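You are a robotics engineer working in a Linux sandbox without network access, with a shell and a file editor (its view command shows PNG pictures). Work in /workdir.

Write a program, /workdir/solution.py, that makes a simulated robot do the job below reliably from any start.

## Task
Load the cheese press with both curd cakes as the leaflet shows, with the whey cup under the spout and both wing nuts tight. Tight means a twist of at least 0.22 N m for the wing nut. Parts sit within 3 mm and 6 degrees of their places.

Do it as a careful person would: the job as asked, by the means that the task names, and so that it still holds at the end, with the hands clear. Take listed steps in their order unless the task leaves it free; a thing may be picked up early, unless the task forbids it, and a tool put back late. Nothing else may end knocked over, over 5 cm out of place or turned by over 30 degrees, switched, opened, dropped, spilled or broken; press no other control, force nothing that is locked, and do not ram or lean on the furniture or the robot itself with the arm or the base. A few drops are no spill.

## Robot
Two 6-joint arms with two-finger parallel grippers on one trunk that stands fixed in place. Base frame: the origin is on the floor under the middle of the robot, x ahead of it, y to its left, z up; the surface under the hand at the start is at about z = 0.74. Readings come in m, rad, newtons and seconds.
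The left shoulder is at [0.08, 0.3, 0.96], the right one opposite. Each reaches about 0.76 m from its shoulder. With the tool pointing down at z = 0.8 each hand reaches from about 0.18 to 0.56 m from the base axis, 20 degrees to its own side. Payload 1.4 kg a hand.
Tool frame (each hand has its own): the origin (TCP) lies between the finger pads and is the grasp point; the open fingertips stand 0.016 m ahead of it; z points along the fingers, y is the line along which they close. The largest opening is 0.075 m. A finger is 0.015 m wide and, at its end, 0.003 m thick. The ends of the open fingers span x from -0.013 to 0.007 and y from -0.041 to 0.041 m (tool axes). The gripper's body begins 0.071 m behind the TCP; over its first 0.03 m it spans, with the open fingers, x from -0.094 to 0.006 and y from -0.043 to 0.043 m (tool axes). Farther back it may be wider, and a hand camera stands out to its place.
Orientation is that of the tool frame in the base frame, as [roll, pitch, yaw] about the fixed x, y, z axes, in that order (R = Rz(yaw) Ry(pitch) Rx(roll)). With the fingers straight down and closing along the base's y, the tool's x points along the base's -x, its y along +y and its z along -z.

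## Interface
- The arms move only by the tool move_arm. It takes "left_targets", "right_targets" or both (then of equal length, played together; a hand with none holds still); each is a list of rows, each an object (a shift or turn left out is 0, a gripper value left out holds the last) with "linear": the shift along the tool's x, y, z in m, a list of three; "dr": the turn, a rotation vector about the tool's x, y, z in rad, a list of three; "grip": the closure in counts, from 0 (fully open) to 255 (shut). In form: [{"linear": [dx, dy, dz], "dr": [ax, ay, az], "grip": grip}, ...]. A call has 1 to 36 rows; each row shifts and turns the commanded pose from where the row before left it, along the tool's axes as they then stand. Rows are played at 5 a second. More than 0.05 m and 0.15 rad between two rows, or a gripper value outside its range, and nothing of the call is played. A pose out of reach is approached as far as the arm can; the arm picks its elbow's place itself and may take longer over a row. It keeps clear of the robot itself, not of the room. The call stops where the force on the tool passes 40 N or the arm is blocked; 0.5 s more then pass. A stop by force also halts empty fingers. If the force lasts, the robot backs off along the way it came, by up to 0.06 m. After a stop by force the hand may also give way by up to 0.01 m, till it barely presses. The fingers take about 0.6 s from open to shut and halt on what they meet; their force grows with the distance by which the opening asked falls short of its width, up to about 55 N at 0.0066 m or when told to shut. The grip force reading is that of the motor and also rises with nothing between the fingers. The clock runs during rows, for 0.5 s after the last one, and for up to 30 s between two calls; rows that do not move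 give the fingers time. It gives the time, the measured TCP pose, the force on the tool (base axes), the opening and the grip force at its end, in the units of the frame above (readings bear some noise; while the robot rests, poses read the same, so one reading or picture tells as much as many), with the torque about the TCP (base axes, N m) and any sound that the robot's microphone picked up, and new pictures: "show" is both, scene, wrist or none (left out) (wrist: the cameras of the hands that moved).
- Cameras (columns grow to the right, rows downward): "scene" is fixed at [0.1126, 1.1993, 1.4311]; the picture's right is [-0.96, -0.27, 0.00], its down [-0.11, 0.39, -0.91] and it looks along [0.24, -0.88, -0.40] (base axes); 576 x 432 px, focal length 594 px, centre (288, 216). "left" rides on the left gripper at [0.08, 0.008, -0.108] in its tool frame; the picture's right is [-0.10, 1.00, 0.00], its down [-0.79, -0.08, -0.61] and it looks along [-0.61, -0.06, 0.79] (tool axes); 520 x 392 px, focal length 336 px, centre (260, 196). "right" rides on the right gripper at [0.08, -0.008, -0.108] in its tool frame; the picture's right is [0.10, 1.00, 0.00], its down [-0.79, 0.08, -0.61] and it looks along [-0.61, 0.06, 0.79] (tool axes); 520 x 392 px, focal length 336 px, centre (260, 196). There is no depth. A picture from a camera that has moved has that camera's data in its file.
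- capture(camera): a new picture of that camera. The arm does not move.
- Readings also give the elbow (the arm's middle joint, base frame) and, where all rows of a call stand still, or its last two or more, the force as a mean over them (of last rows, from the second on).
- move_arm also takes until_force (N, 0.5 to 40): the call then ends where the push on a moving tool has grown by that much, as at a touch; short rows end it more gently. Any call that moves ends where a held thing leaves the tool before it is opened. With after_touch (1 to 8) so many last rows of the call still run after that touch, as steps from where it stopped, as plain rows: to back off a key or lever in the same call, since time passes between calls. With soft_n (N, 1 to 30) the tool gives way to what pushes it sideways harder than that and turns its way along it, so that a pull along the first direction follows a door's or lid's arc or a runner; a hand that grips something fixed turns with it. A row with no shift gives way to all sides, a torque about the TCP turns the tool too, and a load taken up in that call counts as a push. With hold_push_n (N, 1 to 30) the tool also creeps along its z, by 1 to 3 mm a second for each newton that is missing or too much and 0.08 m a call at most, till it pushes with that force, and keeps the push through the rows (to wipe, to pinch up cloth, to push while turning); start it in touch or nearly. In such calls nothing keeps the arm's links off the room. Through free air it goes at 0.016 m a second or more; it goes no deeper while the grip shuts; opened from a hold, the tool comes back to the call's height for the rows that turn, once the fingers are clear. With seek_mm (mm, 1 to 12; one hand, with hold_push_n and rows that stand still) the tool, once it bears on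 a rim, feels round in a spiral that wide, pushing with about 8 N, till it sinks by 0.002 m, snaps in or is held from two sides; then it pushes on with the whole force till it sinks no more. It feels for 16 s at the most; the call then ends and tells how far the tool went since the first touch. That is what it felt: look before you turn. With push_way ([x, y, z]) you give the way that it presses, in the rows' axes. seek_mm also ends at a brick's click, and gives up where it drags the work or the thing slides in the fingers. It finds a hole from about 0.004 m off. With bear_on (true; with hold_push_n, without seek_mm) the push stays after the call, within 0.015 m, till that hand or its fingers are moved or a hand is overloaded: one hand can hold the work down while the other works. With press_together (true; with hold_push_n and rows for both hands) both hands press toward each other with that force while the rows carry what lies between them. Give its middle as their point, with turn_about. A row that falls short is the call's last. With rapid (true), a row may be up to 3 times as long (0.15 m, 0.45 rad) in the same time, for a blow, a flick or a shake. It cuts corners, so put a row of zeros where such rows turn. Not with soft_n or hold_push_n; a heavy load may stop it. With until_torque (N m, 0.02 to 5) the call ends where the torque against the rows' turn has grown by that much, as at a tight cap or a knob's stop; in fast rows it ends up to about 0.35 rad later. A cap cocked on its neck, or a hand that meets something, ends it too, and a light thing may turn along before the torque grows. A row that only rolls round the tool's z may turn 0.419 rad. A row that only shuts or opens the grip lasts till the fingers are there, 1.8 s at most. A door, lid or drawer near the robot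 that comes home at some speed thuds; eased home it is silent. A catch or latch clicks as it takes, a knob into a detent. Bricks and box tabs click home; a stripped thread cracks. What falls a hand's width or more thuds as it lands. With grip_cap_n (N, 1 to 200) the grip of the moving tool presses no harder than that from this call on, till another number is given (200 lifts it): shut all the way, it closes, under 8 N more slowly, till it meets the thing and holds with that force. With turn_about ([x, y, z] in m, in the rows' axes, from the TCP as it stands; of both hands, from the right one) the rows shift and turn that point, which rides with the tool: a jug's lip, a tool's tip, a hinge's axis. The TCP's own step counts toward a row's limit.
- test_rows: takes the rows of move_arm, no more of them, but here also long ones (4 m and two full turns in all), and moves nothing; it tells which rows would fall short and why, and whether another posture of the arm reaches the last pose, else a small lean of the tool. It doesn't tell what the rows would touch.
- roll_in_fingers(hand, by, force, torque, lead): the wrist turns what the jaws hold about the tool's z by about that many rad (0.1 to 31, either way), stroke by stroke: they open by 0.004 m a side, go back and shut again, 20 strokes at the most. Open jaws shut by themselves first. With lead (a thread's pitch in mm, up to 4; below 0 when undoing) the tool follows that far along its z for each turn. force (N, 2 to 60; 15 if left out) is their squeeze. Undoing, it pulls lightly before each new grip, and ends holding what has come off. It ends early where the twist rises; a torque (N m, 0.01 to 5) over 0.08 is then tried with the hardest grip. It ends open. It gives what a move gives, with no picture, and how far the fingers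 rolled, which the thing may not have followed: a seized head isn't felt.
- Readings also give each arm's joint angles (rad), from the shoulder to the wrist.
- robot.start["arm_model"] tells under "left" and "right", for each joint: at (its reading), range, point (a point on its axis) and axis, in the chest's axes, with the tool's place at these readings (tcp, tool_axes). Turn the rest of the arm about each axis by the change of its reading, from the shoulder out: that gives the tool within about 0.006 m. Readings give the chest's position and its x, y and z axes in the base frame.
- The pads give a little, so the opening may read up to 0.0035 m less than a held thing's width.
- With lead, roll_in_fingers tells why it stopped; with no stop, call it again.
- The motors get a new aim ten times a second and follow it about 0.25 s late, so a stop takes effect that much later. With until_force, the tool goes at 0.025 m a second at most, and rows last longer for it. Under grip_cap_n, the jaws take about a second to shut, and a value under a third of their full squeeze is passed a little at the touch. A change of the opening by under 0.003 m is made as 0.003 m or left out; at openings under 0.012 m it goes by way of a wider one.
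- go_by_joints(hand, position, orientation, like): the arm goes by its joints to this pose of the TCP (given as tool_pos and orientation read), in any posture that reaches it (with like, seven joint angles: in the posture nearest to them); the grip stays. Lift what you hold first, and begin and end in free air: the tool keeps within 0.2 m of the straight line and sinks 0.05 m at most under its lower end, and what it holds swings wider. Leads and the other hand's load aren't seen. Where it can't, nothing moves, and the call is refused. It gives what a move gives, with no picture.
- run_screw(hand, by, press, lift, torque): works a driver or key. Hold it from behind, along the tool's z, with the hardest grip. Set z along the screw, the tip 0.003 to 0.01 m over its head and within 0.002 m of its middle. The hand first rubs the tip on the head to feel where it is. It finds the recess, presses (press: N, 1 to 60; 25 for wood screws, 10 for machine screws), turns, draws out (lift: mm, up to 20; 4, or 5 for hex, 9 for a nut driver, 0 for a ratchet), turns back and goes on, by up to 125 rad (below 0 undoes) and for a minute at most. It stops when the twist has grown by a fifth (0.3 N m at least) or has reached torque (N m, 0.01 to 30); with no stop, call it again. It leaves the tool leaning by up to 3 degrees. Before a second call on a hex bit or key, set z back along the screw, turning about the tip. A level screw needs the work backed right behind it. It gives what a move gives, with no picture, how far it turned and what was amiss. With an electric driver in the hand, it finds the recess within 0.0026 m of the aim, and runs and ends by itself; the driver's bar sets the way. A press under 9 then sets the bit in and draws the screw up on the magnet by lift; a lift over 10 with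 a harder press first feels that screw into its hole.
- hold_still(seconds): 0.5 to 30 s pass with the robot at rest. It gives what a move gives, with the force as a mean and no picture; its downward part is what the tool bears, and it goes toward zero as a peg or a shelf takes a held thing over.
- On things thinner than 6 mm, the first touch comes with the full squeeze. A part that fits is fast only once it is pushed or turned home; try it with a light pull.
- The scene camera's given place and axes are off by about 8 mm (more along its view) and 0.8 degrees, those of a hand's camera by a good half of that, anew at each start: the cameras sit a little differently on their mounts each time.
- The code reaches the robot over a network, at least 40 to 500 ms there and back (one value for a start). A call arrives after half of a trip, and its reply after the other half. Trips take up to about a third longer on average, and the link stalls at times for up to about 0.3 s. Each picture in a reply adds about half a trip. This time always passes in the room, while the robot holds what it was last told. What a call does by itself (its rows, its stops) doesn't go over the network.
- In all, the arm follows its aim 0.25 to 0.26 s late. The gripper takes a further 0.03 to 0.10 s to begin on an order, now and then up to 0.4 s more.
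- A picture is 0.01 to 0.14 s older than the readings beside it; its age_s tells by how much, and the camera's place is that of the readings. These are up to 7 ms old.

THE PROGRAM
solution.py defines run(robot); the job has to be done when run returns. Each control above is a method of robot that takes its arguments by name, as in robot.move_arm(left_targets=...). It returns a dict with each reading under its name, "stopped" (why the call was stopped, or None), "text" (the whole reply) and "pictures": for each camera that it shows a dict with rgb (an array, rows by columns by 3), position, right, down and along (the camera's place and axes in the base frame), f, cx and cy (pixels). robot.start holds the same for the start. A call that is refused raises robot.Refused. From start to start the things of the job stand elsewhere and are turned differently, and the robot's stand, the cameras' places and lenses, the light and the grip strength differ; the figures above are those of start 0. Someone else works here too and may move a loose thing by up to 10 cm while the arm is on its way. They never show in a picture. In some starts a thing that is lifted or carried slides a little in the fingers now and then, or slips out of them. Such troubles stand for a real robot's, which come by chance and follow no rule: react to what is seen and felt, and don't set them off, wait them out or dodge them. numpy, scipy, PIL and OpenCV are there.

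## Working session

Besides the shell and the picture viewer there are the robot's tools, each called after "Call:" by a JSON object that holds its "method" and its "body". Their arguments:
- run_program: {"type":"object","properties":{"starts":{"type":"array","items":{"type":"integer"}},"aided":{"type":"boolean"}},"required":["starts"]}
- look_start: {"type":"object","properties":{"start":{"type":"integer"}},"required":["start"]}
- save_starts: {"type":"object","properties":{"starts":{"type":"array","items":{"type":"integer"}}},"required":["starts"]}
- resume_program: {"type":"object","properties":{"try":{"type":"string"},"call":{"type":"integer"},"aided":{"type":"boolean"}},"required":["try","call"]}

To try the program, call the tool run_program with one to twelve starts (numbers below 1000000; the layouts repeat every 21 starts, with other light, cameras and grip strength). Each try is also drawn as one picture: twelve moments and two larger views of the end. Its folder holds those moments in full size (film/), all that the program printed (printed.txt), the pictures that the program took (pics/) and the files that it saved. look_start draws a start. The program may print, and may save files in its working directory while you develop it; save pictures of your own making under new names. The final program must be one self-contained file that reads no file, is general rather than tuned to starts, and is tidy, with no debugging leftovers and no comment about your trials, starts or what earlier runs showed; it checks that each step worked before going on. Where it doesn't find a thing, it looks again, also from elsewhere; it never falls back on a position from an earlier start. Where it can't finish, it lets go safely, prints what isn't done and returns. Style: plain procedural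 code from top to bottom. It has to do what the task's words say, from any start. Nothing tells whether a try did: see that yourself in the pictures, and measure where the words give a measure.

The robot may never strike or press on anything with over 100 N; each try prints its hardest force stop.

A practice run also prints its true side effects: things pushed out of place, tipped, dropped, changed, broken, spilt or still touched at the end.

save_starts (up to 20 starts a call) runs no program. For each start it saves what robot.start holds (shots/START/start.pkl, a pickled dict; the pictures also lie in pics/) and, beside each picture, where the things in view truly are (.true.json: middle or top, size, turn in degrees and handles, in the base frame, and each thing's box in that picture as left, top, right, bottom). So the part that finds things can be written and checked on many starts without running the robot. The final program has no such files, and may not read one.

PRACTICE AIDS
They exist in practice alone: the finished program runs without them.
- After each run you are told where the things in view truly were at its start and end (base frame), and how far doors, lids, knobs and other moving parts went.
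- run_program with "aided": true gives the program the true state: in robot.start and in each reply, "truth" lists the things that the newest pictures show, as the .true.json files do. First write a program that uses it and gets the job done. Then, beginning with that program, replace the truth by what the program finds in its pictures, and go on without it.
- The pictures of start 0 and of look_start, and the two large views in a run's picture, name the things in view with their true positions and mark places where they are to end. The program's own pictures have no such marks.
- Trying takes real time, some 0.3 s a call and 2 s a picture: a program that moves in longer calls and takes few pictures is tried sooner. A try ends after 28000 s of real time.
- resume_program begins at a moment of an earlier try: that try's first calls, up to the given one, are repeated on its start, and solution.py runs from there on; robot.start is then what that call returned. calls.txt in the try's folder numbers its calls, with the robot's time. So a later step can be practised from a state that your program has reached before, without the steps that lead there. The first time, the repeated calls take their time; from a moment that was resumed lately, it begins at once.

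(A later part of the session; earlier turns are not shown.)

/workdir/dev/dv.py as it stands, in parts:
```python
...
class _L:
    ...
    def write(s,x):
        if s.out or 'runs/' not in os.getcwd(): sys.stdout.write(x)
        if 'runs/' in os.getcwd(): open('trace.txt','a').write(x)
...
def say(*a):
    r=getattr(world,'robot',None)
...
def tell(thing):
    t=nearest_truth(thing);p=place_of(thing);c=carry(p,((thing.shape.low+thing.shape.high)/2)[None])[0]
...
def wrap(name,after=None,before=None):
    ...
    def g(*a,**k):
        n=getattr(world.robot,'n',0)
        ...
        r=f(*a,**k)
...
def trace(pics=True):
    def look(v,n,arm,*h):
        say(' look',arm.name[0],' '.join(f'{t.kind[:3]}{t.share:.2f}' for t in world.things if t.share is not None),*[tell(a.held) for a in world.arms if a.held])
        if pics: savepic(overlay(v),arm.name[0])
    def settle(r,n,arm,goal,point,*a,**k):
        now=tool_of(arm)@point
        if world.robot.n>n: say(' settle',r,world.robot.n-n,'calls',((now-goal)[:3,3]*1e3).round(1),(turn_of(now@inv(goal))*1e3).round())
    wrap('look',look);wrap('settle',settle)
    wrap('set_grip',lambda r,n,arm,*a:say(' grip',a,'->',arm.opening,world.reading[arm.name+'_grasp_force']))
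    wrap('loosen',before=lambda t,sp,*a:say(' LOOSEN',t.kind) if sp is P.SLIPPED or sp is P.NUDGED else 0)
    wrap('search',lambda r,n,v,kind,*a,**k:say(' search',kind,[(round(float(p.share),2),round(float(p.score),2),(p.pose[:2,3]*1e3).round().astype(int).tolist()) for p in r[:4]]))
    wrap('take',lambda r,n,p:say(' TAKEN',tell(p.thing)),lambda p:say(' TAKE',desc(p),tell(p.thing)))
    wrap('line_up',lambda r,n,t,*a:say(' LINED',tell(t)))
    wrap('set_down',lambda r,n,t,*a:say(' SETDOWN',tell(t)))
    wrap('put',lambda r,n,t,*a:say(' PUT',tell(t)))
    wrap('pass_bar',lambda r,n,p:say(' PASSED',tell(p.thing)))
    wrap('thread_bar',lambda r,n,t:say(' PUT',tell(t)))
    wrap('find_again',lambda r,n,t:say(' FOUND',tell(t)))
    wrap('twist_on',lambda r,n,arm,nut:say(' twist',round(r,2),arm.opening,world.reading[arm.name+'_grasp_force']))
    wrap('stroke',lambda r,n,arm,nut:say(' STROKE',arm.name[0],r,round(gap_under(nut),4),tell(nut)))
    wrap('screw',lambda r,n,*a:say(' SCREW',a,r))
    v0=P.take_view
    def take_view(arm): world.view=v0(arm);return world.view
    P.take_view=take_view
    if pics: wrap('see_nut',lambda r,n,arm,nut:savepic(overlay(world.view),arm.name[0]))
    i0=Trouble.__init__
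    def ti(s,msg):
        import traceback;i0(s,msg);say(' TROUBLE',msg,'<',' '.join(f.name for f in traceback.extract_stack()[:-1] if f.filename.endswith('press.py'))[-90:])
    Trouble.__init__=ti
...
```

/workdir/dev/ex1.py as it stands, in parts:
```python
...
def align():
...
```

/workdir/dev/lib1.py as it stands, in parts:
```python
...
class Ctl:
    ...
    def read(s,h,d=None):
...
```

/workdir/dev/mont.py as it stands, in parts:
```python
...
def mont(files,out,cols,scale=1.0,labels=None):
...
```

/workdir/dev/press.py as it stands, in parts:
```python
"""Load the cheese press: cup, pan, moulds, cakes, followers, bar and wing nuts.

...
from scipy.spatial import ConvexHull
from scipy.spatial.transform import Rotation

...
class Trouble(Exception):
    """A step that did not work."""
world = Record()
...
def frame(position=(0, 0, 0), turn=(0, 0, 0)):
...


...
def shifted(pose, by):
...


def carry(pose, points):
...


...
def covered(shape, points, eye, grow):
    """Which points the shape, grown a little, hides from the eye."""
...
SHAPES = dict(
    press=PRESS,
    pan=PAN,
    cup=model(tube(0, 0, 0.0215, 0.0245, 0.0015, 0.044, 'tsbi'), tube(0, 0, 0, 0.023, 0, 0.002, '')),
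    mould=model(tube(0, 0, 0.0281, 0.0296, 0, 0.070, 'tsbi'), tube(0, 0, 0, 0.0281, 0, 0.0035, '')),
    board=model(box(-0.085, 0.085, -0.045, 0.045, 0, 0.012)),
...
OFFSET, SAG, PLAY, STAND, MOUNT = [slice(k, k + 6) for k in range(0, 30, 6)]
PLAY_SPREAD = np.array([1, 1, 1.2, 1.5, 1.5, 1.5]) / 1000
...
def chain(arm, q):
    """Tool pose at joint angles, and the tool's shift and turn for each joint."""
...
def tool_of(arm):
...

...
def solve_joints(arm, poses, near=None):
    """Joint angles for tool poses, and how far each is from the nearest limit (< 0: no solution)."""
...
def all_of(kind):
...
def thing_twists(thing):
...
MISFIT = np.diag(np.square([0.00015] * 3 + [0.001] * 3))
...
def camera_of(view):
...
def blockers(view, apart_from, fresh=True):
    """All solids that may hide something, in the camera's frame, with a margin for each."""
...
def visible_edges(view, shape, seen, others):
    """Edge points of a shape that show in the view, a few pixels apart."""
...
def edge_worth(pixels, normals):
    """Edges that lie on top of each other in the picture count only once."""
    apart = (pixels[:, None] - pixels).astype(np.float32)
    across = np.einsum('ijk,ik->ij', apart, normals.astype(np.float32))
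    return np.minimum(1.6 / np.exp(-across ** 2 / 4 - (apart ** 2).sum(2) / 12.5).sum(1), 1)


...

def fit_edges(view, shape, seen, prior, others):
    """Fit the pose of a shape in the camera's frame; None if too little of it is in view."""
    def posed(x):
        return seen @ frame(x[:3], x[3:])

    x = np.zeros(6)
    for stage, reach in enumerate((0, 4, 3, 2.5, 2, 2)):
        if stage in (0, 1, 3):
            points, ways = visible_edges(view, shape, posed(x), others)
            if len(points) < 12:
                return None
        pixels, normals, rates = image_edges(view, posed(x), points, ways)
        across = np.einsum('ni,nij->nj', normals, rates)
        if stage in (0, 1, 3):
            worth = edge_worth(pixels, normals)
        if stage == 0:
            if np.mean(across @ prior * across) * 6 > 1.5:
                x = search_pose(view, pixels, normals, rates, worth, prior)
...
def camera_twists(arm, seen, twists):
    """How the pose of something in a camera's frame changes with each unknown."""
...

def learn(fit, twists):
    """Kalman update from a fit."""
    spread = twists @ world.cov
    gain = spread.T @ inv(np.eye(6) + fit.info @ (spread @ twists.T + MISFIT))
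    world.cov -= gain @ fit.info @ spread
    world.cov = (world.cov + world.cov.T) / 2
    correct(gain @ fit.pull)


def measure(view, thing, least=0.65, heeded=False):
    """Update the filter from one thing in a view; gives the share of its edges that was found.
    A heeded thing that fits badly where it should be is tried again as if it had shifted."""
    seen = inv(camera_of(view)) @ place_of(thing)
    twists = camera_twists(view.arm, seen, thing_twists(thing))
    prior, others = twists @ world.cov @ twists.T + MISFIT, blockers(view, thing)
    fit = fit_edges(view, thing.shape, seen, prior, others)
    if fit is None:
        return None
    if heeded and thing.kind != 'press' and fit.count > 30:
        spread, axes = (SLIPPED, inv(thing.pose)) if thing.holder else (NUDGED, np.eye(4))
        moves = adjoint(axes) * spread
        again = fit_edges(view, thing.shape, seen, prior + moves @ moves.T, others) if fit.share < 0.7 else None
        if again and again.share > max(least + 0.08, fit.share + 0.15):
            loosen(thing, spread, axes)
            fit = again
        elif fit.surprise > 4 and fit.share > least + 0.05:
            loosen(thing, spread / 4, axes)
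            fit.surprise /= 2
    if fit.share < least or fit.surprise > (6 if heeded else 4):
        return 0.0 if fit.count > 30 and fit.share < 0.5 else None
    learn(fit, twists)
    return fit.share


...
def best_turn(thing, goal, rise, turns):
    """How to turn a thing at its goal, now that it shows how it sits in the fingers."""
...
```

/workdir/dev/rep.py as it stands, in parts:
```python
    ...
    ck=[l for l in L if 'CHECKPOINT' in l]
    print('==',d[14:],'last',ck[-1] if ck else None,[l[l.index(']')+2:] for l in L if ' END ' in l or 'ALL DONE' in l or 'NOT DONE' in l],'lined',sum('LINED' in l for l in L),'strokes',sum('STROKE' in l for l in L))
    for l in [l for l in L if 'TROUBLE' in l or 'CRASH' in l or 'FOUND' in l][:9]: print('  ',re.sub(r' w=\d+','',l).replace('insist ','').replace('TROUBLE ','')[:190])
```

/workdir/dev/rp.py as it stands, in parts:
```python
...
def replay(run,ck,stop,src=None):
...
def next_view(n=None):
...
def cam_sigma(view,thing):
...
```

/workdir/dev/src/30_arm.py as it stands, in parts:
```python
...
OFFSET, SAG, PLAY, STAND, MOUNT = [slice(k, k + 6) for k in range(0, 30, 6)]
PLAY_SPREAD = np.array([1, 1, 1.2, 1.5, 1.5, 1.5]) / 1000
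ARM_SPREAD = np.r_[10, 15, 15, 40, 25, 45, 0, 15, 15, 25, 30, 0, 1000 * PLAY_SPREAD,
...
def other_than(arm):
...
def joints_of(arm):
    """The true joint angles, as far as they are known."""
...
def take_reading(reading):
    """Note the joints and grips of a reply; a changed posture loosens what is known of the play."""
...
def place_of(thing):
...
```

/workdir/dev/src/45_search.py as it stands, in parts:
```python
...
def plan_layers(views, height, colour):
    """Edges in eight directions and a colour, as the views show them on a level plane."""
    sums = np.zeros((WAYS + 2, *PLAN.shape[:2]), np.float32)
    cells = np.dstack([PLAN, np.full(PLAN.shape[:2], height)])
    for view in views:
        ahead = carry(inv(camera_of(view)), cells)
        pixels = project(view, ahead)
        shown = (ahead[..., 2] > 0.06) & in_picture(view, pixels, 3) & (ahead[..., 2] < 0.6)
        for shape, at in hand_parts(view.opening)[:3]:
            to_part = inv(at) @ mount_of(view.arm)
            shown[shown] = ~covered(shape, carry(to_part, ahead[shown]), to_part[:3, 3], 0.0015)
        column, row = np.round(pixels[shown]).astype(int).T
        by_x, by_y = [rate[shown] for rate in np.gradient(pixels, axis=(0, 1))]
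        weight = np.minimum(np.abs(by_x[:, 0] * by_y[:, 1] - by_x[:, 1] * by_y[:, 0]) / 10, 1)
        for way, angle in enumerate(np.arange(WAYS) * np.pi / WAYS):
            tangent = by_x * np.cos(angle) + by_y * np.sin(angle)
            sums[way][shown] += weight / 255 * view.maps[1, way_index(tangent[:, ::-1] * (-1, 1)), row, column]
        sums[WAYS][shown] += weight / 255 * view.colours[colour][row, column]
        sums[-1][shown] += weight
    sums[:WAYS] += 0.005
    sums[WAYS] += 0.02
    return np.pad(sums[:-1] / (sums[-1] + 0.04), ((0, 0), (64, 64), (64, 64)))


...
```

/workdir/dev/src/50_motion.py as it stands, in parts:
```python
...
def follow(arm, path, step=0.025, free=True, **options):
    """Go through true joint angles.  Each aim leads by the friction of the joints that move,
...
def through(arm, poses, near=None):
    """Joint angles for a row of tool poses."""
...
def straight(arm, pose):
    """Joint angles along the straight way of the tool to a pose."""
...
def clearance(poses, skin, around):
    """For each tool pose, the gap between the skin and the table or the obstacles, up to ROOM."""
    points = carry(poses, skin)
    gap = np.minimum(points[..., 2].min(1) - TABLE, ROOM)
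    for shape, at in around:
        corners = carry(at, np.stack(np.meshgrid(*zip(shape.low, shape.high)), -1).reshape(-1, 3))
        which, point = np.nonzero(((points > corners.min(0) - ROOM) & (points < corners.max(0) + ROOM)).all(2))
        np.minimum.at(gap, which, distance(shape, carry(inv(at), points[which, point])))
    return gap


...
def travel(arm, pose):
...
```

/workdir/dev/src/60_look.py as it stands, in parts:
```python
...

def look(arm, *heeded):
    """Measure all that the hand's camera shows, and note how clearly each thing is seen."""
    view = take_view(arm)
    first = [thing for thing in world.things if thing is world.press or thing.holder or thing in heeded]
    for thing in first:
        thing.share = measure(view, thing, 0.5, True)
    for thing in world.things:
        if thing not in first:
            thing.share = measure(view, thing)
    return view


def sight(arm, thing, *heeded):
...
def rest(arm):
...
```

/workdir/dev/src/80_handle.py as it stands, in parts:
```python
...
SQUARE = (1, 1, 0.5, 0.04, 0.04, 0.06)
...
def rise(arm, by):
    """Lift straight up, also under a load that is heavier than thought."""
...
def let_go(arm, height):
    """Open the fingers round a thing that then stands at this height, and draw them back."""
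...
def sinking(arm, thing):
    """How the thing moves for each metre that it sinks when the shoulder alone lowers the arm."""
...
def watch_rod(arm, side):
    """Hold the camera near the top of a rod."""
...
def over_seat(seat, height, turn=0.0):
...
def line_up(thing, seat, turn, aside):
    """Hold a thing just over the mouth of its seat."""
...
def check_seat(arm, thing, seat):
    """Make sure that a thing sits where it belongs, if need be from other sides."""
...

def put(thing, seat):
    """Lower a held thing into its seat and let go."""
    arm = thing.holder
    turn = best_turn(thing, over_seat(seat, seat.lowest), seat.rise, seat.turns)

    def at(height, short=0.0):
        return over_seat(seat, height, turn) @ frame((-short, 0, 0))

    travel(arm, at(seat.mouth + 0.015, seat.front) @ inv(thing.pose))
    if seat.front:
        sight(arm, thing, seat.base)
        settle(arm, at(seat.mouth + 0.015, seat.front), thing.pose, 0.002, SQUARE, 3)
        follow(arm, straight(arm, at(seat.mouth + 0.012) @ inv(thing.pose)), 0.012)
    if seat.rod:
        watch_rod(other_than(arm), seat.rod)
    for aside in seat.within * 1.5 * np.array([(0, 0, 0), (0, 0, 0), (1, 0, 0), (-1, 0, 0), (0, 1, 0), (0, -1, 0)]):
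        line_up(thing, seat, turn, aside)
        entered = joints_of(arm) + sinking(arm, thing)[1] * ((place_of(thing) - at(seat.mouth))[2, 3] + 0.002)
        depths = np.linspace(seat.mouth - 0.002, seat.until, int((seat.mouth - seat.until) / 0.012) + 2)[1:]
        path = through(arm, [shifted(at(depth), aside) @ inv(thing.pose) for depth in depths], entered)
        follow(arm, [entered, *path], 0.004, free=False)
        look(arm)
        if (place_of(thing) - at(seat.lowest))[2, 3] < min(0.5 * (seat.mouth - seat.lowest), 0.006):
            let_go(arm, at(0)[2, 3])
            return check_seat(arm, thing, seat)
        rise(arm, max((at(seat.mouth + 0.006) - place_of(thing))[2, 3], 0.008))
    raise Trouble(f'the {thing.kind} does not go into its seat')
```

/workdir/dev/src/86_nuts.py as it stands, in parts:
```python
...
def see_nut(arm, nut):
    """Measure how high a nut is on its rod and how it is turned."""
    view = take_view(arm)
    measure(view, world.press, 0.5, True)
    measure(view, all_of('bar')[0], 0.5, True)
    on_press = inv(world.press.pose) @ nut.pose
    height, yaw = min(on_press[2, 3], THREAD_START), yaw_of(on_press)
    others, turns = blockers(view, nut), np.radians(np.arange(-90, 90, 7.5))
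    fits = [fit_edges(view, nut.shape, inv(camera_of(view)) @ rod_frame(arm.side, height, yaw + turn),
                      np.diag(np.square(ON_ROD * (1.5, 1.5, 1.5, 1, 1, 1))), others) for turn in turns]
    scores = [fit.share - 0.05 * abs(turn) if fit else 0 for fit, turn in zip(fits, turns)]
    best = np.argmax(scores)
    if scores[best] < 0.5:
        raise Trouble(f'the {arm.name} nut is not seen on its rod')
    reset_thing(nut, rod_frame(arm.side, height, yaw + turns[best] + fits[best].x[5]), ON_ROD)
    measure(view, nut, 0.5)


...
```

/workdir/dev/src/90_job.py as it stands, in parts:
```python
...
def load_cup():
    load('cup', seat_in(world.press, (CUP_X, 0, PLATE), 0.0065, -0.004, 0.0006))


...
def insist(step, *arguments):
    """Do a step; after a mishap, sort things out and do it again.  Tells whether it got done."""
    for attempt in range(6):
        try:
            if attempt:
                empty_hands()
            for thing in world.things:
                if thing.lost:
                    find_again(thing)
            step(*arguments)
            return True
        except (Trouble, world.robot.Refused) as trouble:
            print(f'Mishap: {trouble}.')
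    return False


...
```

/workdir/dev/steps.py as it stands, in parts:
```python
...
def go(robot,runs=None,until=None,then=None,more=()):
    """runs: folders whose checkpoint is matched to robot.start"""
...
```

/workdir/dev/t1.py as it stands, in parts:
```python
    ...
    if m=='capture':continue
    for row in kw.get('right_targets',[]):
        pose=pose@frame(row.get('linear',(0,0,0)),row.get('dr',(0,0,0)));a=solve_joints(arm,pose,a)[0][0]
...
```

```bash
cd /workdir/dev; cat > t.py <<'E'
from rp import *
replay('032_start35',8,411)
q0=world.arms[1].q.copy();aim0=world.arms[1].aim.copy()
L=world.robot.L
a=world.arms[1];st=a.stand;a.stand=st;pose=chain(a,aim0)[0];q=aim0
for row in L[412][1]['right_targets']:
    pose=pose@frame(row['linear'],row['dr']);q=solve_joints(a,pose,q)[0][0];print(q.round(3).tolist())
replay('032_start35',8,412)
v=next_view();a=v.arm;print('q0',q0,'q',a.q)
import copy
for j in range(6):
  best=[]
  for d in np.arange(-.15,.151,.01):
    v.q=a.q+np.eye(6)[j]*d
    sc=[]
    for t in (all_of('mould')[0],all_of('bar')[0],all_of('follower')[1]):
        seen,tw,pr=cam_sigma(v,t);f=fit_edges(v,t.shape,seen,pr*4+MISFIT,blockers(v,t));sc.append(f.share if f else 0)
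    best.append((round(float(np.mean(sc)),2),round(d,2)))
  print(j,sorted(best)[::-1][:2])
E
python3 t.py
```

```text
[0.078, 0.977, 0.367, 1.536, 0.885, -1.034]
[0.105, 1.209, 0.295, 1.536, 0.866, -1.12]
[0.13, 1.224, 0.295, 1.536, 0.844, -1.203]
[0.155, 1.316, 0.295, 1.536, 0.822, -1.285]
[0.18, 1.212, 0.295, 1.536, 0.8, -1.374]
[0.205, 1.085, 0.295, 1.536, 0.779, -1.466]
[0.23, 1.134, 0.295, 1.536, 0.757, -1.554]
[0.256, 1.427, 0.295, 1.536, 0.736, -1.634]
[0.28, 1.245, 0.295, 1.536, 0.716, -1.736]
[0.305, 1.453, 0.295, 1.536, 0.696, -1.823]
[0.328, 1.484, 0.295, 1.536, 0.676, -1.92]
[0.351, 1.384, 0.295, 1.536, 0.658, -2.028]
[0.374, 1.519, 0.295, 1.536, 0.639, -2.059]
[0.395, 1.394, 0.295, 1.536, 0.62, -2.059]
[0.416, 1.531, 0.295, 1.536, 0.598, -2.059]
[0.416, 1.485, 0.295, 1.536, 0.599, -2.059]
[0.416, 1.553, 0.295, 1.536, 0.598, -2.059]
[0.399, 1.519, 0.295, 1.536, 0.58, -2.059]
q0 [-0.07  0.04  1.79  1.1   1.53  0.01] q [ 0.07  0.94  0.46  1.48  0.88 -0.98]
0 [(0.41, np.float64(-0.01)), (0.39, np.float64(0.01))]
1 [(0.67, np.float64(-0.04)), (0.6, np.float64(-0.03))]
2 [(0.95, np.float64(-0.06)), (0.92, np.float64(-0.07))]
3 [(0.45, np.float64(-0.04)), (0.42, np.float64(-0.05))]
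4 [(0.43, np.float64(-0.05)), (0.4, np.float64(-0.1))]
5 [(0.4, np.float64(-0.06)), (0.39, np.float64(0.03))]
```

```bash
cd /workdir/runs/032_start21/ov; python3 - <<'E'
import sys; sys.path.insert(0,'/workdir/dev')
from mont import mont
mont(['0515_r.jpg','0516_l.jpg'],'/workdir/dev/m.png',2,0.95)
E
cd /workdir/runs; for s in 21 22 23 26 27; do grep -h "LINED nut\|PUT nut" 032_start$s/trace.txt | sed "s/ w=[0-9]*//; s/^/$s /" | cut -c1-130; done
```

```text
21 [462 t=778]  LINED nut est [ 537.7 -103.5  962.6] yaw 118.2 tilt 0.5 | true [ 536. -101.  962.] yaw -62.0 tilt 3
21 [467 t=785]  PUT nut est [ 539.5 -102.4  942.2] yaw 119.2 tilt 0.8 | true [ 538. -100.  943.] yaw -61.0 tilt 0
21 [516 t=877]  LINED nut est [538.7  97.  963. ] yaw -121.8 tilt 0.3 | true [537.  98. 961.] yaw 58.0 tilt 0
21 [538 t=904]  LINED nut est [538.9  96.8 962.9] yaw -122.2 tilt 0.6 | true [536. 102. 963.] yaw 59.0 tilt 47
22 [428 t=747]  LINED nut est [528.2 -98.5 962.8] yaw 119.5 tilt 0.4 | true [ 538. -100.  962.] yaw -60.0 tilt 0
22 [433 t=755]  PUT nut est [528.2 -98.9 943.5] yaw 120.1 tilt 0.3 | true [ 538. -100.  943.] yaw -60.0 tilt 0
22 [480 t=845]  LINED nut est [527.9 100.9 963.5] yaw -120.5 tilt 0.5 | true [539.  99. 962.] yaw 60.0 tilt 1
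22 [485 t=853]  PUT nut est [528.3 101.4 944.1] yaw -120.1 tilt 0.2 | true [538. 100. 944.] yaw 60.0 tilt 0
23 [409 t=802]  LINED nut est [536.7 -48.3 964. ] yaw -62.3 tilt 0.3 | true [537. -51. 964.] yaw -63.0 tilt 0
23 [414 t=812]  PUT nut est [538.1 -47.8 942.8] yaw -60.1 tilt 0.2 | true [538. -50. 943.] yaw -61.0 tilt 0
23 [473 t=935]  LINED nut est [537.1 151.7 964.3] yaw 82.6 tilt 0.1 | true [539. 151. 962.] yaw 82.0 tilt 0
23 [478 t=945]  PUT nut est [537.9 150.4 943.9] yaw 80.7 tilt 0.6 | true [538. 150. 944.] yaw 80.0 tilt 0
26 [505 t=881]  LINED nut est [548.7 -98.9 964. ] yaw -80.6 tilt 0.2 | true [539. -99. 963.] yaw -80.0 tilt 0
26 [510 t=889]  PUT nut est [549.5 -97.7 943.9] yaw -79.9 tilt 0.8 | true [ 538. -100.  943.] yaw -79.0 tilt 0
26 [584 t=1027]  LINED nut est [547.7 100.3 963.2] yaw -117.3 tilt 0.3 | true [539.  99. 962.] yaw 62.0 tilt 0
26 [589 t=1037]  PUT nut est [547.8 100.7 944.5] yaw -119.2 tilt 0.3 | true [538. 100. 944.] yaw 61.0 tilt 0
27 [373 t=838]  LINED nut est [534.1 -94.4 962.5] yaw -58.0 tilt 0.4 | true [538. -99. 962.] yaw -59.0 tilt 1
27 [378 t=849]  PUT nut est [534.4 -94.9 943.3] yaw -59.0 tilt 0.3 | true [ 538. -100.  943.] yaw -60.0 tilt 0
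27 [434 t=982]  LINED nut est [532.1 105.4 963.6] yaw 64.7 tilt 0.6 | true [538. 100. 963.] yaw 64.0 tilt 0
27 [439 t=994]  PUT nut est [532.6 105.3 943.6] yaw 61.2 tilt 0.6 | true [538. 100. 944.] yaw 60.0 tilt 0
```

View /workdir/dev/m.png

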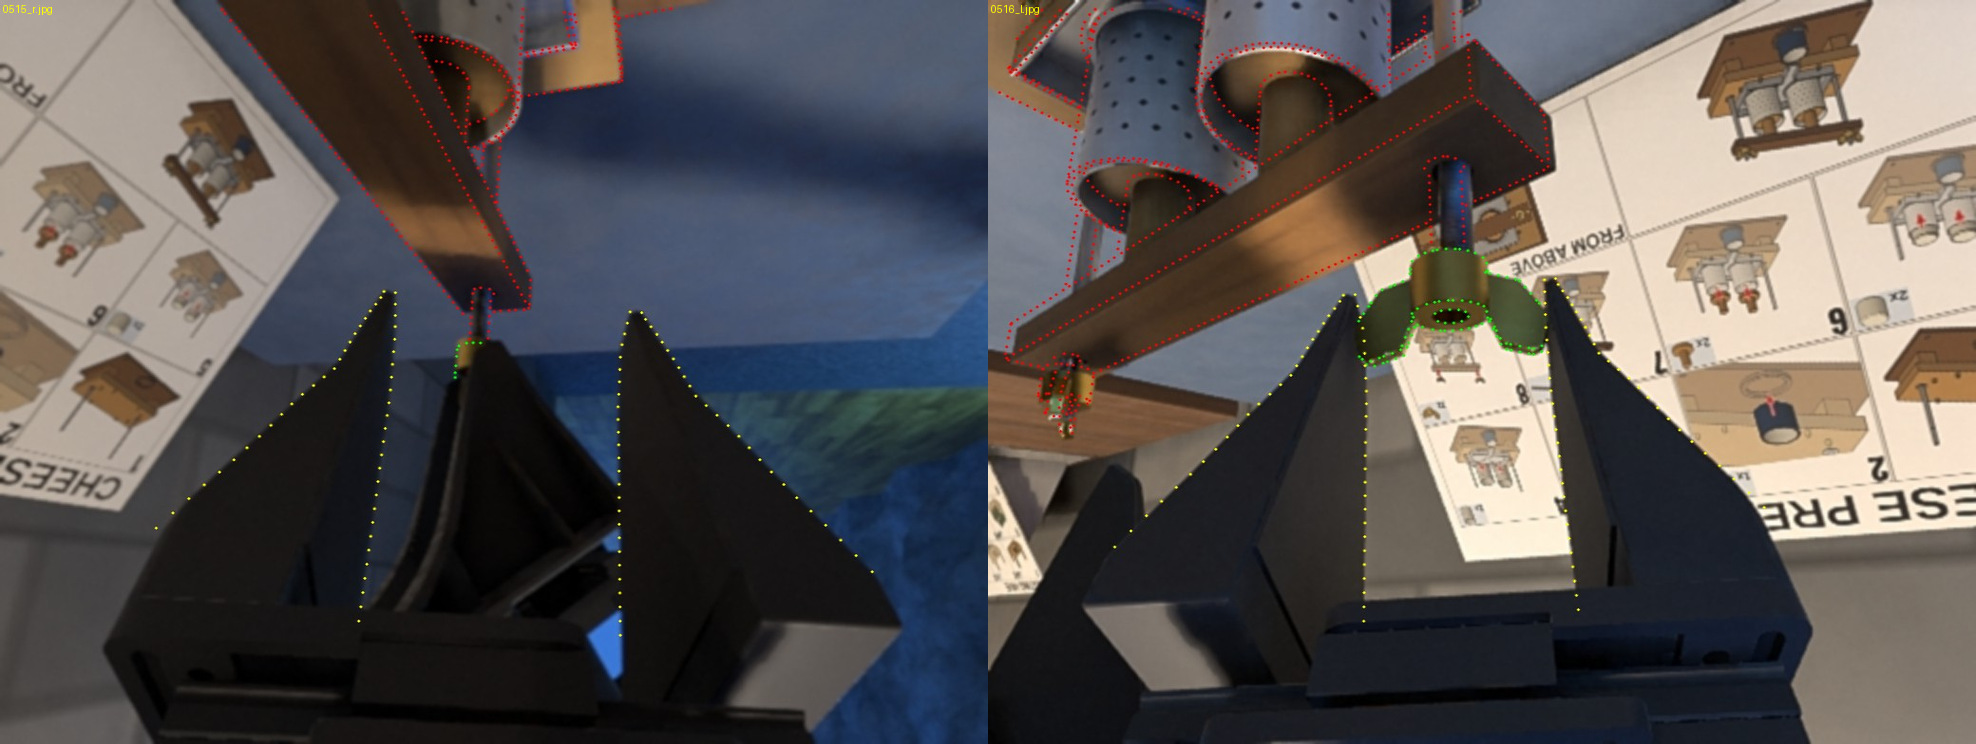

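```bash
cd /workdir/dev; cp -r src src_v3; cp press.py press_v3.py; python3 - <<'E'
import re
def sub(f,a,b):
    s=open('src/'+f).read();assert s.count(a)==1,(f,a,s.count(a));open('src/'+f,'w').write(s.replace(a,b))
sub('40_vision.py','''def fit_edges(view, shape, seen, prior, others):
    """Fit the pose of a shape in the camera's frame; None if too little of it is in view."""
''','''def fit_edges(view, shape, seen, prior, others, edges=None):
    """Fit the pose of a shape, or of given edges, in the camera's frame; None if too little is in view."""
''')
sub('40_vision.py','''            points, ways = visible_edges(view, shape, posed(x), others)
''','''            points, ways = edges or visible_edges(view, shape, posed(x), others)
''')
sub('40_vision.py','''def learn(fit, twists):
    """Kalman update from a fit."""
    spread = twists @ world.cov
    gain = spread.T @ inv(np.eye(6) + fit.info @ (spread @ twists.T + MISFIT))
''','''def learn(fit, twists, misfit=MISFIT):
    """Kalman update from a fit."""
    spread = twists @ world.cov
    gain = spread.T @ inv(np.eye(6) + fit.info @ (spread @ twists.T + misfit))
''')
sub('40_vision.py','''def measure(view, thing''','''def align(view):
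    """Fit the press and all that sits on it as one body, which shows if the arm is farther off than usual.
    Gives the share of their edges that was found, or None if few are in view."""
    press, from_base = world.press, inv(camera_of(view))
    points, ways = [], []
    for thing in [press] + [thing for thing in world.things if thing.done]:
        edges = visible_edges(view, thing.shape, from_base @ thing.pose, blockers(view, thing))
        points.append(carry(inv(press.pose) @ thing.pose, edges[0]))
        ways.append(edges[1] @ (inv(press.pose) @ thing.pose)[:3, :3].T)
    edges = np.vstack(points), np.vstack(ways)
    if len(edges[0]) < 80:
        return None
    seen, play = from_base @ press.pose, view.arm.index[PLAY]
    twists = camera_twists(view.arm, seen, thing_twists(press))
    prior, wider = twists @ world.cov @ twists.T + MISFIT, twists[:, play] * PLAY_SPREAD
    fits = {more: fit_edges(view, press.shape, seen, prior + more * wider @ wider.T, [], edges) for more in (0, 4, 25)}
    more = max(fits, key=lambda more: fits[more].share - 0.015 * np.sqrt(more) - 0.02 * max(fits[more].surprise, 3))
    if fits[more].share > 0.55:
        world.cov[play, play] += more * PLAY_SPREAD ** 2
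        learn(fits[more], twists, 4 * MISFIT)
    return fits[more].share


def measure(view, thing''')
sub('40_vision.py','''    apart = (pixels[:, None] - pixels).astype(np.float32)
    across = np.einsum('ijk,ik->ij', apart, normals.astype(np.float32))
    return np.minimum(1.6 / np.exp(-across ** 2 / 4 - (apart ** 2).sum(2) / 12.5).sum(1), 1)
''','''    one, other = np.nonzero(cdist(pixels, pixels) < 8)
    apart = pixels[one] - pixels[other]
    across = (apart * normals[one]).sum(1)
    return np.minimum(1.6 / np.bincount(one, np.exp(-across ** 2 / 4 - (apart ** 2).sum(1) / 12.5)), 1)
''')
sub('10_head.py','from scipy.spatial.transform','from scipy.spatial.distance import cdist\nfrom scipy.spatial.transform')
E
sh build.sh; cat > t_al.py <<'E'
# one-step comparison: old code drives the replay, the new estimator is tried on a copy at each look
import sys,copy,importlib
sys.path.insert(0,'/workdir/dev')
import press as N
del sys.modules['press']
import press_v3;sys.modules['press']=press_v3
from rp import *
run,ck=sys.argv[1],int(sys.argv[2]);stop=int(sys.argv[3])
look0=P.look;tv=P.take_view
def look(arm,*heeded):
    v=tv(arm);P.take_view=lambda a:v
    d={k:x for k,x in world.__dict__.items() if k!='robot'}
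    d,a2,h2=copy.deepcopy((d,arm,heeded),{id(s):s for s in SHAPES.values()})
    N.world.__dict__.update(d);v2=copy.copy(v);v2.arm=a2
    t0=time.time();got=[];f0=N.fit_edges
    def fe(*a):
        r=f0(*a);got.append(r);return r
    N.fit_edges=fe;s=N.align(v2);N.fit_edges=f0;t1=time.time()-t0
    N.take_view=lambda a:v2;al=N.align;N.align=lambda v:1;N.look(a2,*h2);N.align=al
    look0(arm,*heeded);P.take_view=tv
    sh=lambda W:' '.join('%s%2d'%(t.kind[:2],100*t.share) for t in W.things if t.share is not None and (t.done or t.kind=='press'))
    rel=lambda M,a:(inv(M.world.press.pose)@M.tool_of(a))[:3,3]
    dd=(rel(N,a2)-rel(P,arm))*1e3
    if s is not None and (norm(dd)>.7 or s<.65 or '-v' in sys.argv): print(world.robot.n,arm.name[0],'%.2f'%s,[(int(g.share*100),round(float(g.surprise),1)) for g in got],int(got[0].count),'d',dd.round(1),'|',sh(world),'|',sh(N.world),flush=True)
    return v
P.look=look
replay(run,ck,stop)
E
(python3 t_al.py 032_start21 0 545 > /tmp/a21.txt 2>&1 &  python3 t_al.py 032_start35 0 480 > /tmp/a35.txt 2>&1; wait); cut -c1-200 /tmp/a21.txt | tail -32; echo; cut -c1-200 /tmp/a35.txt | tail -40
```

```text
diverged at 112: move_arm vs capture

62 l 0.83 [(73, 2.4), (82, 1.8), (82, 1.1)] 608 d [-0.9 -0.   0.1] | pr74 | pr84
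67 l 0.69 [(66, 4.5), (68, 2.4), (69, 1.3)] 662 d [ 0.8  1.2 -0.3] | pr65 | pr69
Mishap: the cup does not sit in its place.
87 r 0.86 [(85, 1.7), (85, 1.1), (88, 1.9)] 406 d [ 0.9 -0.2  0.7] | pr76 | pr87
99 r 0.82 [(77, 1.8), (82, 1.6), (83, 1.1)] 652 d [-0.7  0.1  0.2] | pr76 | pr83
101 r 0.73 [(68, 1.8), (73, 2.0), (73, 1.0)] 693 d [ 0.8 -1.3 -0.2] | pr67 | pr74
114 r 0.69 [(63, 3.5), (69, 2.5), (69, 1.3)] 663 d [ 1.  -0.7 -0.2] | pr67 | pr69
Mishap: the pan is not where it was.
230 l 0.87 [(78, 1.6), (87, 1.8), (86, 1.1)] 440 d [-0.1 -0.7 -0.3] | pr55 pa83 | pr67 pa92
329 r 0.71 [(58, 2.2), (71, 1.2), (71, 0.7)] 84 d [-0.2  1.  -1.1] | pr58 | pr67
363 r 0.85 [(81, 1.4), (84, 1.2), (82, 0.9)] 367 d [-0.2  0.7 -0. ] | pr76 mo95 fo90 pa75 | pr84 mo100 fo100 pa85
374 r 0.88 [(86, 4.6), (87, 1.9), (88, 0.9)] 569 d [-0.8  0.5  0.3] | pr88 mo96 fo65 | pr81 mo98 mo96 fo98 pa66
376 r 0.84 [(76, 1.4), (84, 1.4), (84, 0.9)] 687 d [-0.7  0.3  0.3] | pr87 mo66 mo89 fo 0 pa94 | pr78 mo96 mo78 fo99 pa95
379 r 0.89 [(43, 1.0), (88, 2.0), (88, 1.0)] 613 d [ 0.2 -1.6  0.3] | pr 0 mo65 mo87 pa67 | pr86 mo95 mo70 fo94 pa89
Mishap: the left arm did not get to where it was sent.
diverged at 400: move_arm vs capture
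```

```bash
cd /workdir/dev; (python3 t_al.py 032_start21 10 530 > /tmp/a21.txt 2>&1 &  python3 t_al.py 032_start35 8 450 > /tmp/a35.txt 2>&1; wait); cut -c1-220 /tmp/a21.txt | tail -12; echo; cut -c1-220 /tmp/a35.txt | tail -20
```

```text
513 l 0.80 [(67, 2.3), (79, 1.9), (82, 1.1)] 621 d [-0.4 -1.6  0.7] | pr 0 mo70 mo 0 ba75 pa67 nu92 | pr78 mo87 fo90 ba92 nu75
516 l 0.80 [(45, 1.7), (79, 1.6), (80, 0.8)] 643 d [-1.2 -1.1 -0.9] | pr50 mo 0 ba 0 | pr98 mo90 fo95 fo 0 ba94 pa68
518 l 0.78 [(77, 2.3), (78, 1.2), (77, 1.0)] 616 d [-0.8 -0.3  0.3] | pr 0 mo92 fo92 ba70 nu89 | pr89 mo83 fo86 fo 0 ba93 pa88 nu 0
527 l 0.77 [(76, 3.8), (78, 1.8), (78, 0.9)] 602 d [ 0.3  0.7 -0.1] | pr 0 mo 0 mo69 fo 0 ba74 pa71 nu 0 | pr93 mo83 fo93 fo 0 ba73 pa76 nu 0

413 r 0.67 [(32, 0.5), (34, 1.2), (67, 5.4)] 527 d [ 7.3 -0.1 13.3] | pr 0 mo 0 mo 0 fo 0 fo 0 pa 0 cu 0 | pr71 fo66 cu96
419 r 0.84 [(41, 0.4), (83, 3.5), (84, 1.7)] 500 d [-1.9  0.3 -1.6] | pr 0 mo 0 fo 0 pa 0 cu69 | pr84 mo94 fo99 fo83 pa77 cu89
420 l 0.75 [(57, 1.1), (75, 1.0), (74, 0.8)] 424 d [ 0.1  0.4 -1.1] | pr83 mo 0 fo71 | pr89 mo85 fo91 pa76
425 r 0.84 [(57, 1.8), (83, 2.4), (83, 1.3)] 523 d [-1.8  0.6 -1.1] | pr 0 fo 0 cu66 | pr80 mo95 mo67 fo93 fo93 pa73 cu88
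428 r 0.81 [(60, 1.1), (80, 2.0), (82, 1.2)] 526 d [-1.7  0.7 -0.7] | pr55 fo 0 fo74 | pr78 mo88 fo94 fo83 pa77 cu93
431 r 0.81 [(56, 1.8), (80, 2.6), (82, 1.5)] 532 d [-1.9  0.7 -1. ] | pr53 fo 0 | pr76 mo84 fo91 fo83 pa76 cu93
432 l 0.78 [(74, 1.9), (78, 1.3), (77, 1.1)] 410 d [ 0.3  0.4 -0.8] | pr94 fo79 pa68 | pr90 mo84 mo 0 fo89 pa79
437 r 0.81 [(60, 1.2), (80, 2.5), (82, 1.4)] 531 d [-1.9  1.  -1. ] | pr 0 fo 0 fo72 cu70 | pr83 mo87 fo95 fo93 pa76 cu86
440 r 0.80 [(60, 1.2), (80, 2.6), (82, 1.4)] 528 d [-2.1  0.8 -0.7] | pr55 mo 0 fo 0 fo77 | pr79 mo86 fo96 fo88 pa74 cu91
443 r 0.82 [(53, 1.5), (82, 2.8), (83, 1.4)] 528 d [-2.1  0.6 -1.6] | pr 0 mo 0 mo 0 fo 0 pa 0 cu65 | pr79 mo82 mo68 fo97 fo83 pa80 cu86
448 r 0.80 [(58, 1.3), (80, 2.5), (81, 1.3)] 528 d [-2.   0.6 -1.1] | pr53 mo 0 fo 0 fo65 cu67 | pr76 mo80 mo76 fo97 fo90 pa73 cu85
```

```bash
cd /workdir/dev; cat > ed.py <<'E'
def sub(f,a,b):
    s=open('/workdir/dev/src/'+f).read();assert s.count(a)==1,(f,a,s.count(a));open('/workdir/dev/src/'+f,'w').write(s.replace(a,b))
def between(f,a,b,new):
    s=open('/workdir/dev/src/'+f).read();assert s.count(a)==1,(f,a,s.count(a));i=s.index(a);j=s.index(b,i+1) if b else len(s)
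    open('/workdir/dev/src/'+f,'w').write(s[:i]+new+s[j:])
E
python3 - <<'E'
from ed import *
sub('30_arm.py','np.array([1, 1, 1.2, 1.5, 1.5, 1.5]) / 1000','np.array([1.5, 1.5, 1.8, 2.2, 2.2, 2.2]) / 1000')
sub('40_vision.py','''    Gives the share of their edges that was found, or None if few are in view."""''','''    False if they are in view and do not fit."""''')
sub('40_vision.py','''    if len(edges[0]) < 80:
        return None''','''    if len(edges[0]) < 80:
        return True''')
between('40_vision.py','    fits = {more:','def measure(view','''    fits = {more: fit_edges(view, press.shape, seen, prior + more * wider @ wider.T, [], edges) for more in (0, 3, 16)}
    more = max(fits, key=lambda more: fits[more].share - 0.018 * np.sqrt(more) - 0.02 * max(fits[more].surprise, 3))
    if fits[more].share < 0.55 or fits[more].surprise > 4:
        return False
    world.cov[play, play] += more * PLAY_SPREAD ** 2
    learn(fits[more], twists, 4 * MISFIT)
    return True


''')
sub('60_look.py','''def look(arm, *heeded):
    """Measure all that the hand's camera shows, and note how clearly each thing is seen."""
    view = take_view(arm)
''','''def steady_view(arm):
    """A view that is aligned to the press.  If it does not fit, the arm gets time to come to rest."""
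    view = take_view(arm)
    if not align(view):
        take_reading(world.robot.hold_still(seconds=1.5))
        view = take_view(arm)
        align(view)
    return view


def look(arm, *heeded):
    """Measure all that the hand's camera shows, and note how clearly each thing is seen."""
    view = steady_view(arm)
''')
sub('86_nuts.py','    view = take_view(arm)\n','    view = steady_view(arm)\n')
sub('50_motion.py','''    points = carry(poses, skin)
    gap''','''    if len(poses) > 80:
        return np.r_[clearance(poses[:80], skin, around), clearance(poses[80:], skin, around)]
    points = carry(poses, skin)
    gap''')
sub('45_search.py','''            shown[shown] = ~covered(shape, carry(to_part, ahead[shown]), to_part[:3, 3], 0.0015)
''','''            low = shown & (pixels[..., 1] > 0.28 * view.size[1])
            shown[low] = ~covered(shape, carry(to_part, ahead[low]), to_part[:3, 3], 0.0015)
''')
sub('90_job.py','0.0065, -0.004, 0.0006))','0.0065, -0.004, 0.0006, play=0.002))')
between('80_handle.py','def put(thing, seat):',None,'''def sink(thing, seat, turn, aside):
    """Lower a lined-up thing, into a deep seat first only a little; tells whether it went in."""
    arm = thing.holder

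    def height():
        return (place_of(thing) - over_seat(seat, 0))[2, 3]

    stages = [(seat.mouth - 0.007, seat.mouth - 0.003)] * (seat.mouth - seat.lowest > 0.012)
    stages.append((seat.until, seat.lowest + min(0.5 * (seat.mouth - seat.lowest), 0.006)))
    for depth, enough in stages:
        start = min(height(), seat.mouth - 0.002)
        entered = joints_of(arm) + sinking(arm, thing)[1] * (height() - start)
        depths = np.linspace(start, depth, int(abs(start - depth) / 0.012) + 2)[1:]
        path = through(arm, [shifted(over_seat(seat, level, turn), aside) @ inv(thing.pose) for level in depths], entered)
        follow(arm, [entered, *path], 0.004, free=False)
        look(arm)
        if height() > enough:
            rise(arm, max(seat.mouth + 0.006 - height(), 0.008))
            return False
    return True


def put(thing, seat):
    """Lower a held thing into its seat and let go."""
    arm = thing.holder
    turn = best_turn(thing, over_seat(seat, seat.lowest), seat.rise, seat.turns)

    def at(height, short=0.0):
        return over_seat(seat, height, turn) @ frame((-short, 0, 0))

    travel(arm, at(seat.mouth + 0.015, seat.front) @ inv(thing.pose))
    if seat.front:
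        sight(arm, thing, seat.base)
        settle(arm, at(seat.mouth + 0.015, seat.front), thing.pose, 0.002, SQUARE, 3)
        follow(arm, straight(arm, at(seat.mouth + 0.012) @ inv(thing.pose)), 0.012)
    if seat.rod:
        watch_rod(other_than(arm), seat.rod)
    for aside in seat.within * 1.5 * np.array([(0, 0, 0), (0, 0, 0), (1, 0, 0), (-1, 0, 0), (0, 1, 0), (0, -1, 0)]):
        line_up(thing, seat, turn, aside)
        if sink(thing, seat, turn, aside):
            let_go(arm, at(0)[2, 3])
            return check_seat(arm, thing, seat)
    raise Trouble(f'the {thing.kind} does not go into its seat')


''')
sub('90_job.py','''                if thing.lost:
''','''                if thing.lost and step is not withdraw:
''')
E
sh build.sh; python3 - <<'E'
import re
s=open('/workdir/dev/dv.py').read()
s=s.replace("    wrap('look',look);","    wrap('align',lambda r,n,v:r or say(' UNALIGNED',v.arm.name[0]));wrap('sink',lambda r,n,t,*a:r or say(' BLOCKED',tell(t)))\n    wrap('look',look);")
open('/workdir/dev/dv.py','w').write(s)
s=open('/workdir/dev/rep.py').read()
s=s.replace("'strokes',","'blocked',sum('BLOCKED' in l for l in L),'unal',sum('UNALIGNED' in l for l in L),'strokes',")
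open('/workdir/dev/rep.py','w').write(s)
E
cat > t.py <<'E'
from rp import *
import resource
t0=time.time()
for ck,stop in ((None,60),(3,200),(9,520)):
    replay('032_start22',ck,stop);print(world.robot.n,time.time()-t0,resource.getrusage(0).ru_maxrss//1000)
E
python3 t.py; cat ../solution.py
```

```text
60 27.5058376789093 372
200 30.21692967414856 372
diverged at 432: capture vs move_arm
432 36.524627685546875 372
import sys; sys.path.insert(0,'/workdir/dev')
from steps import *
def run(robot): go(robot,[])
```

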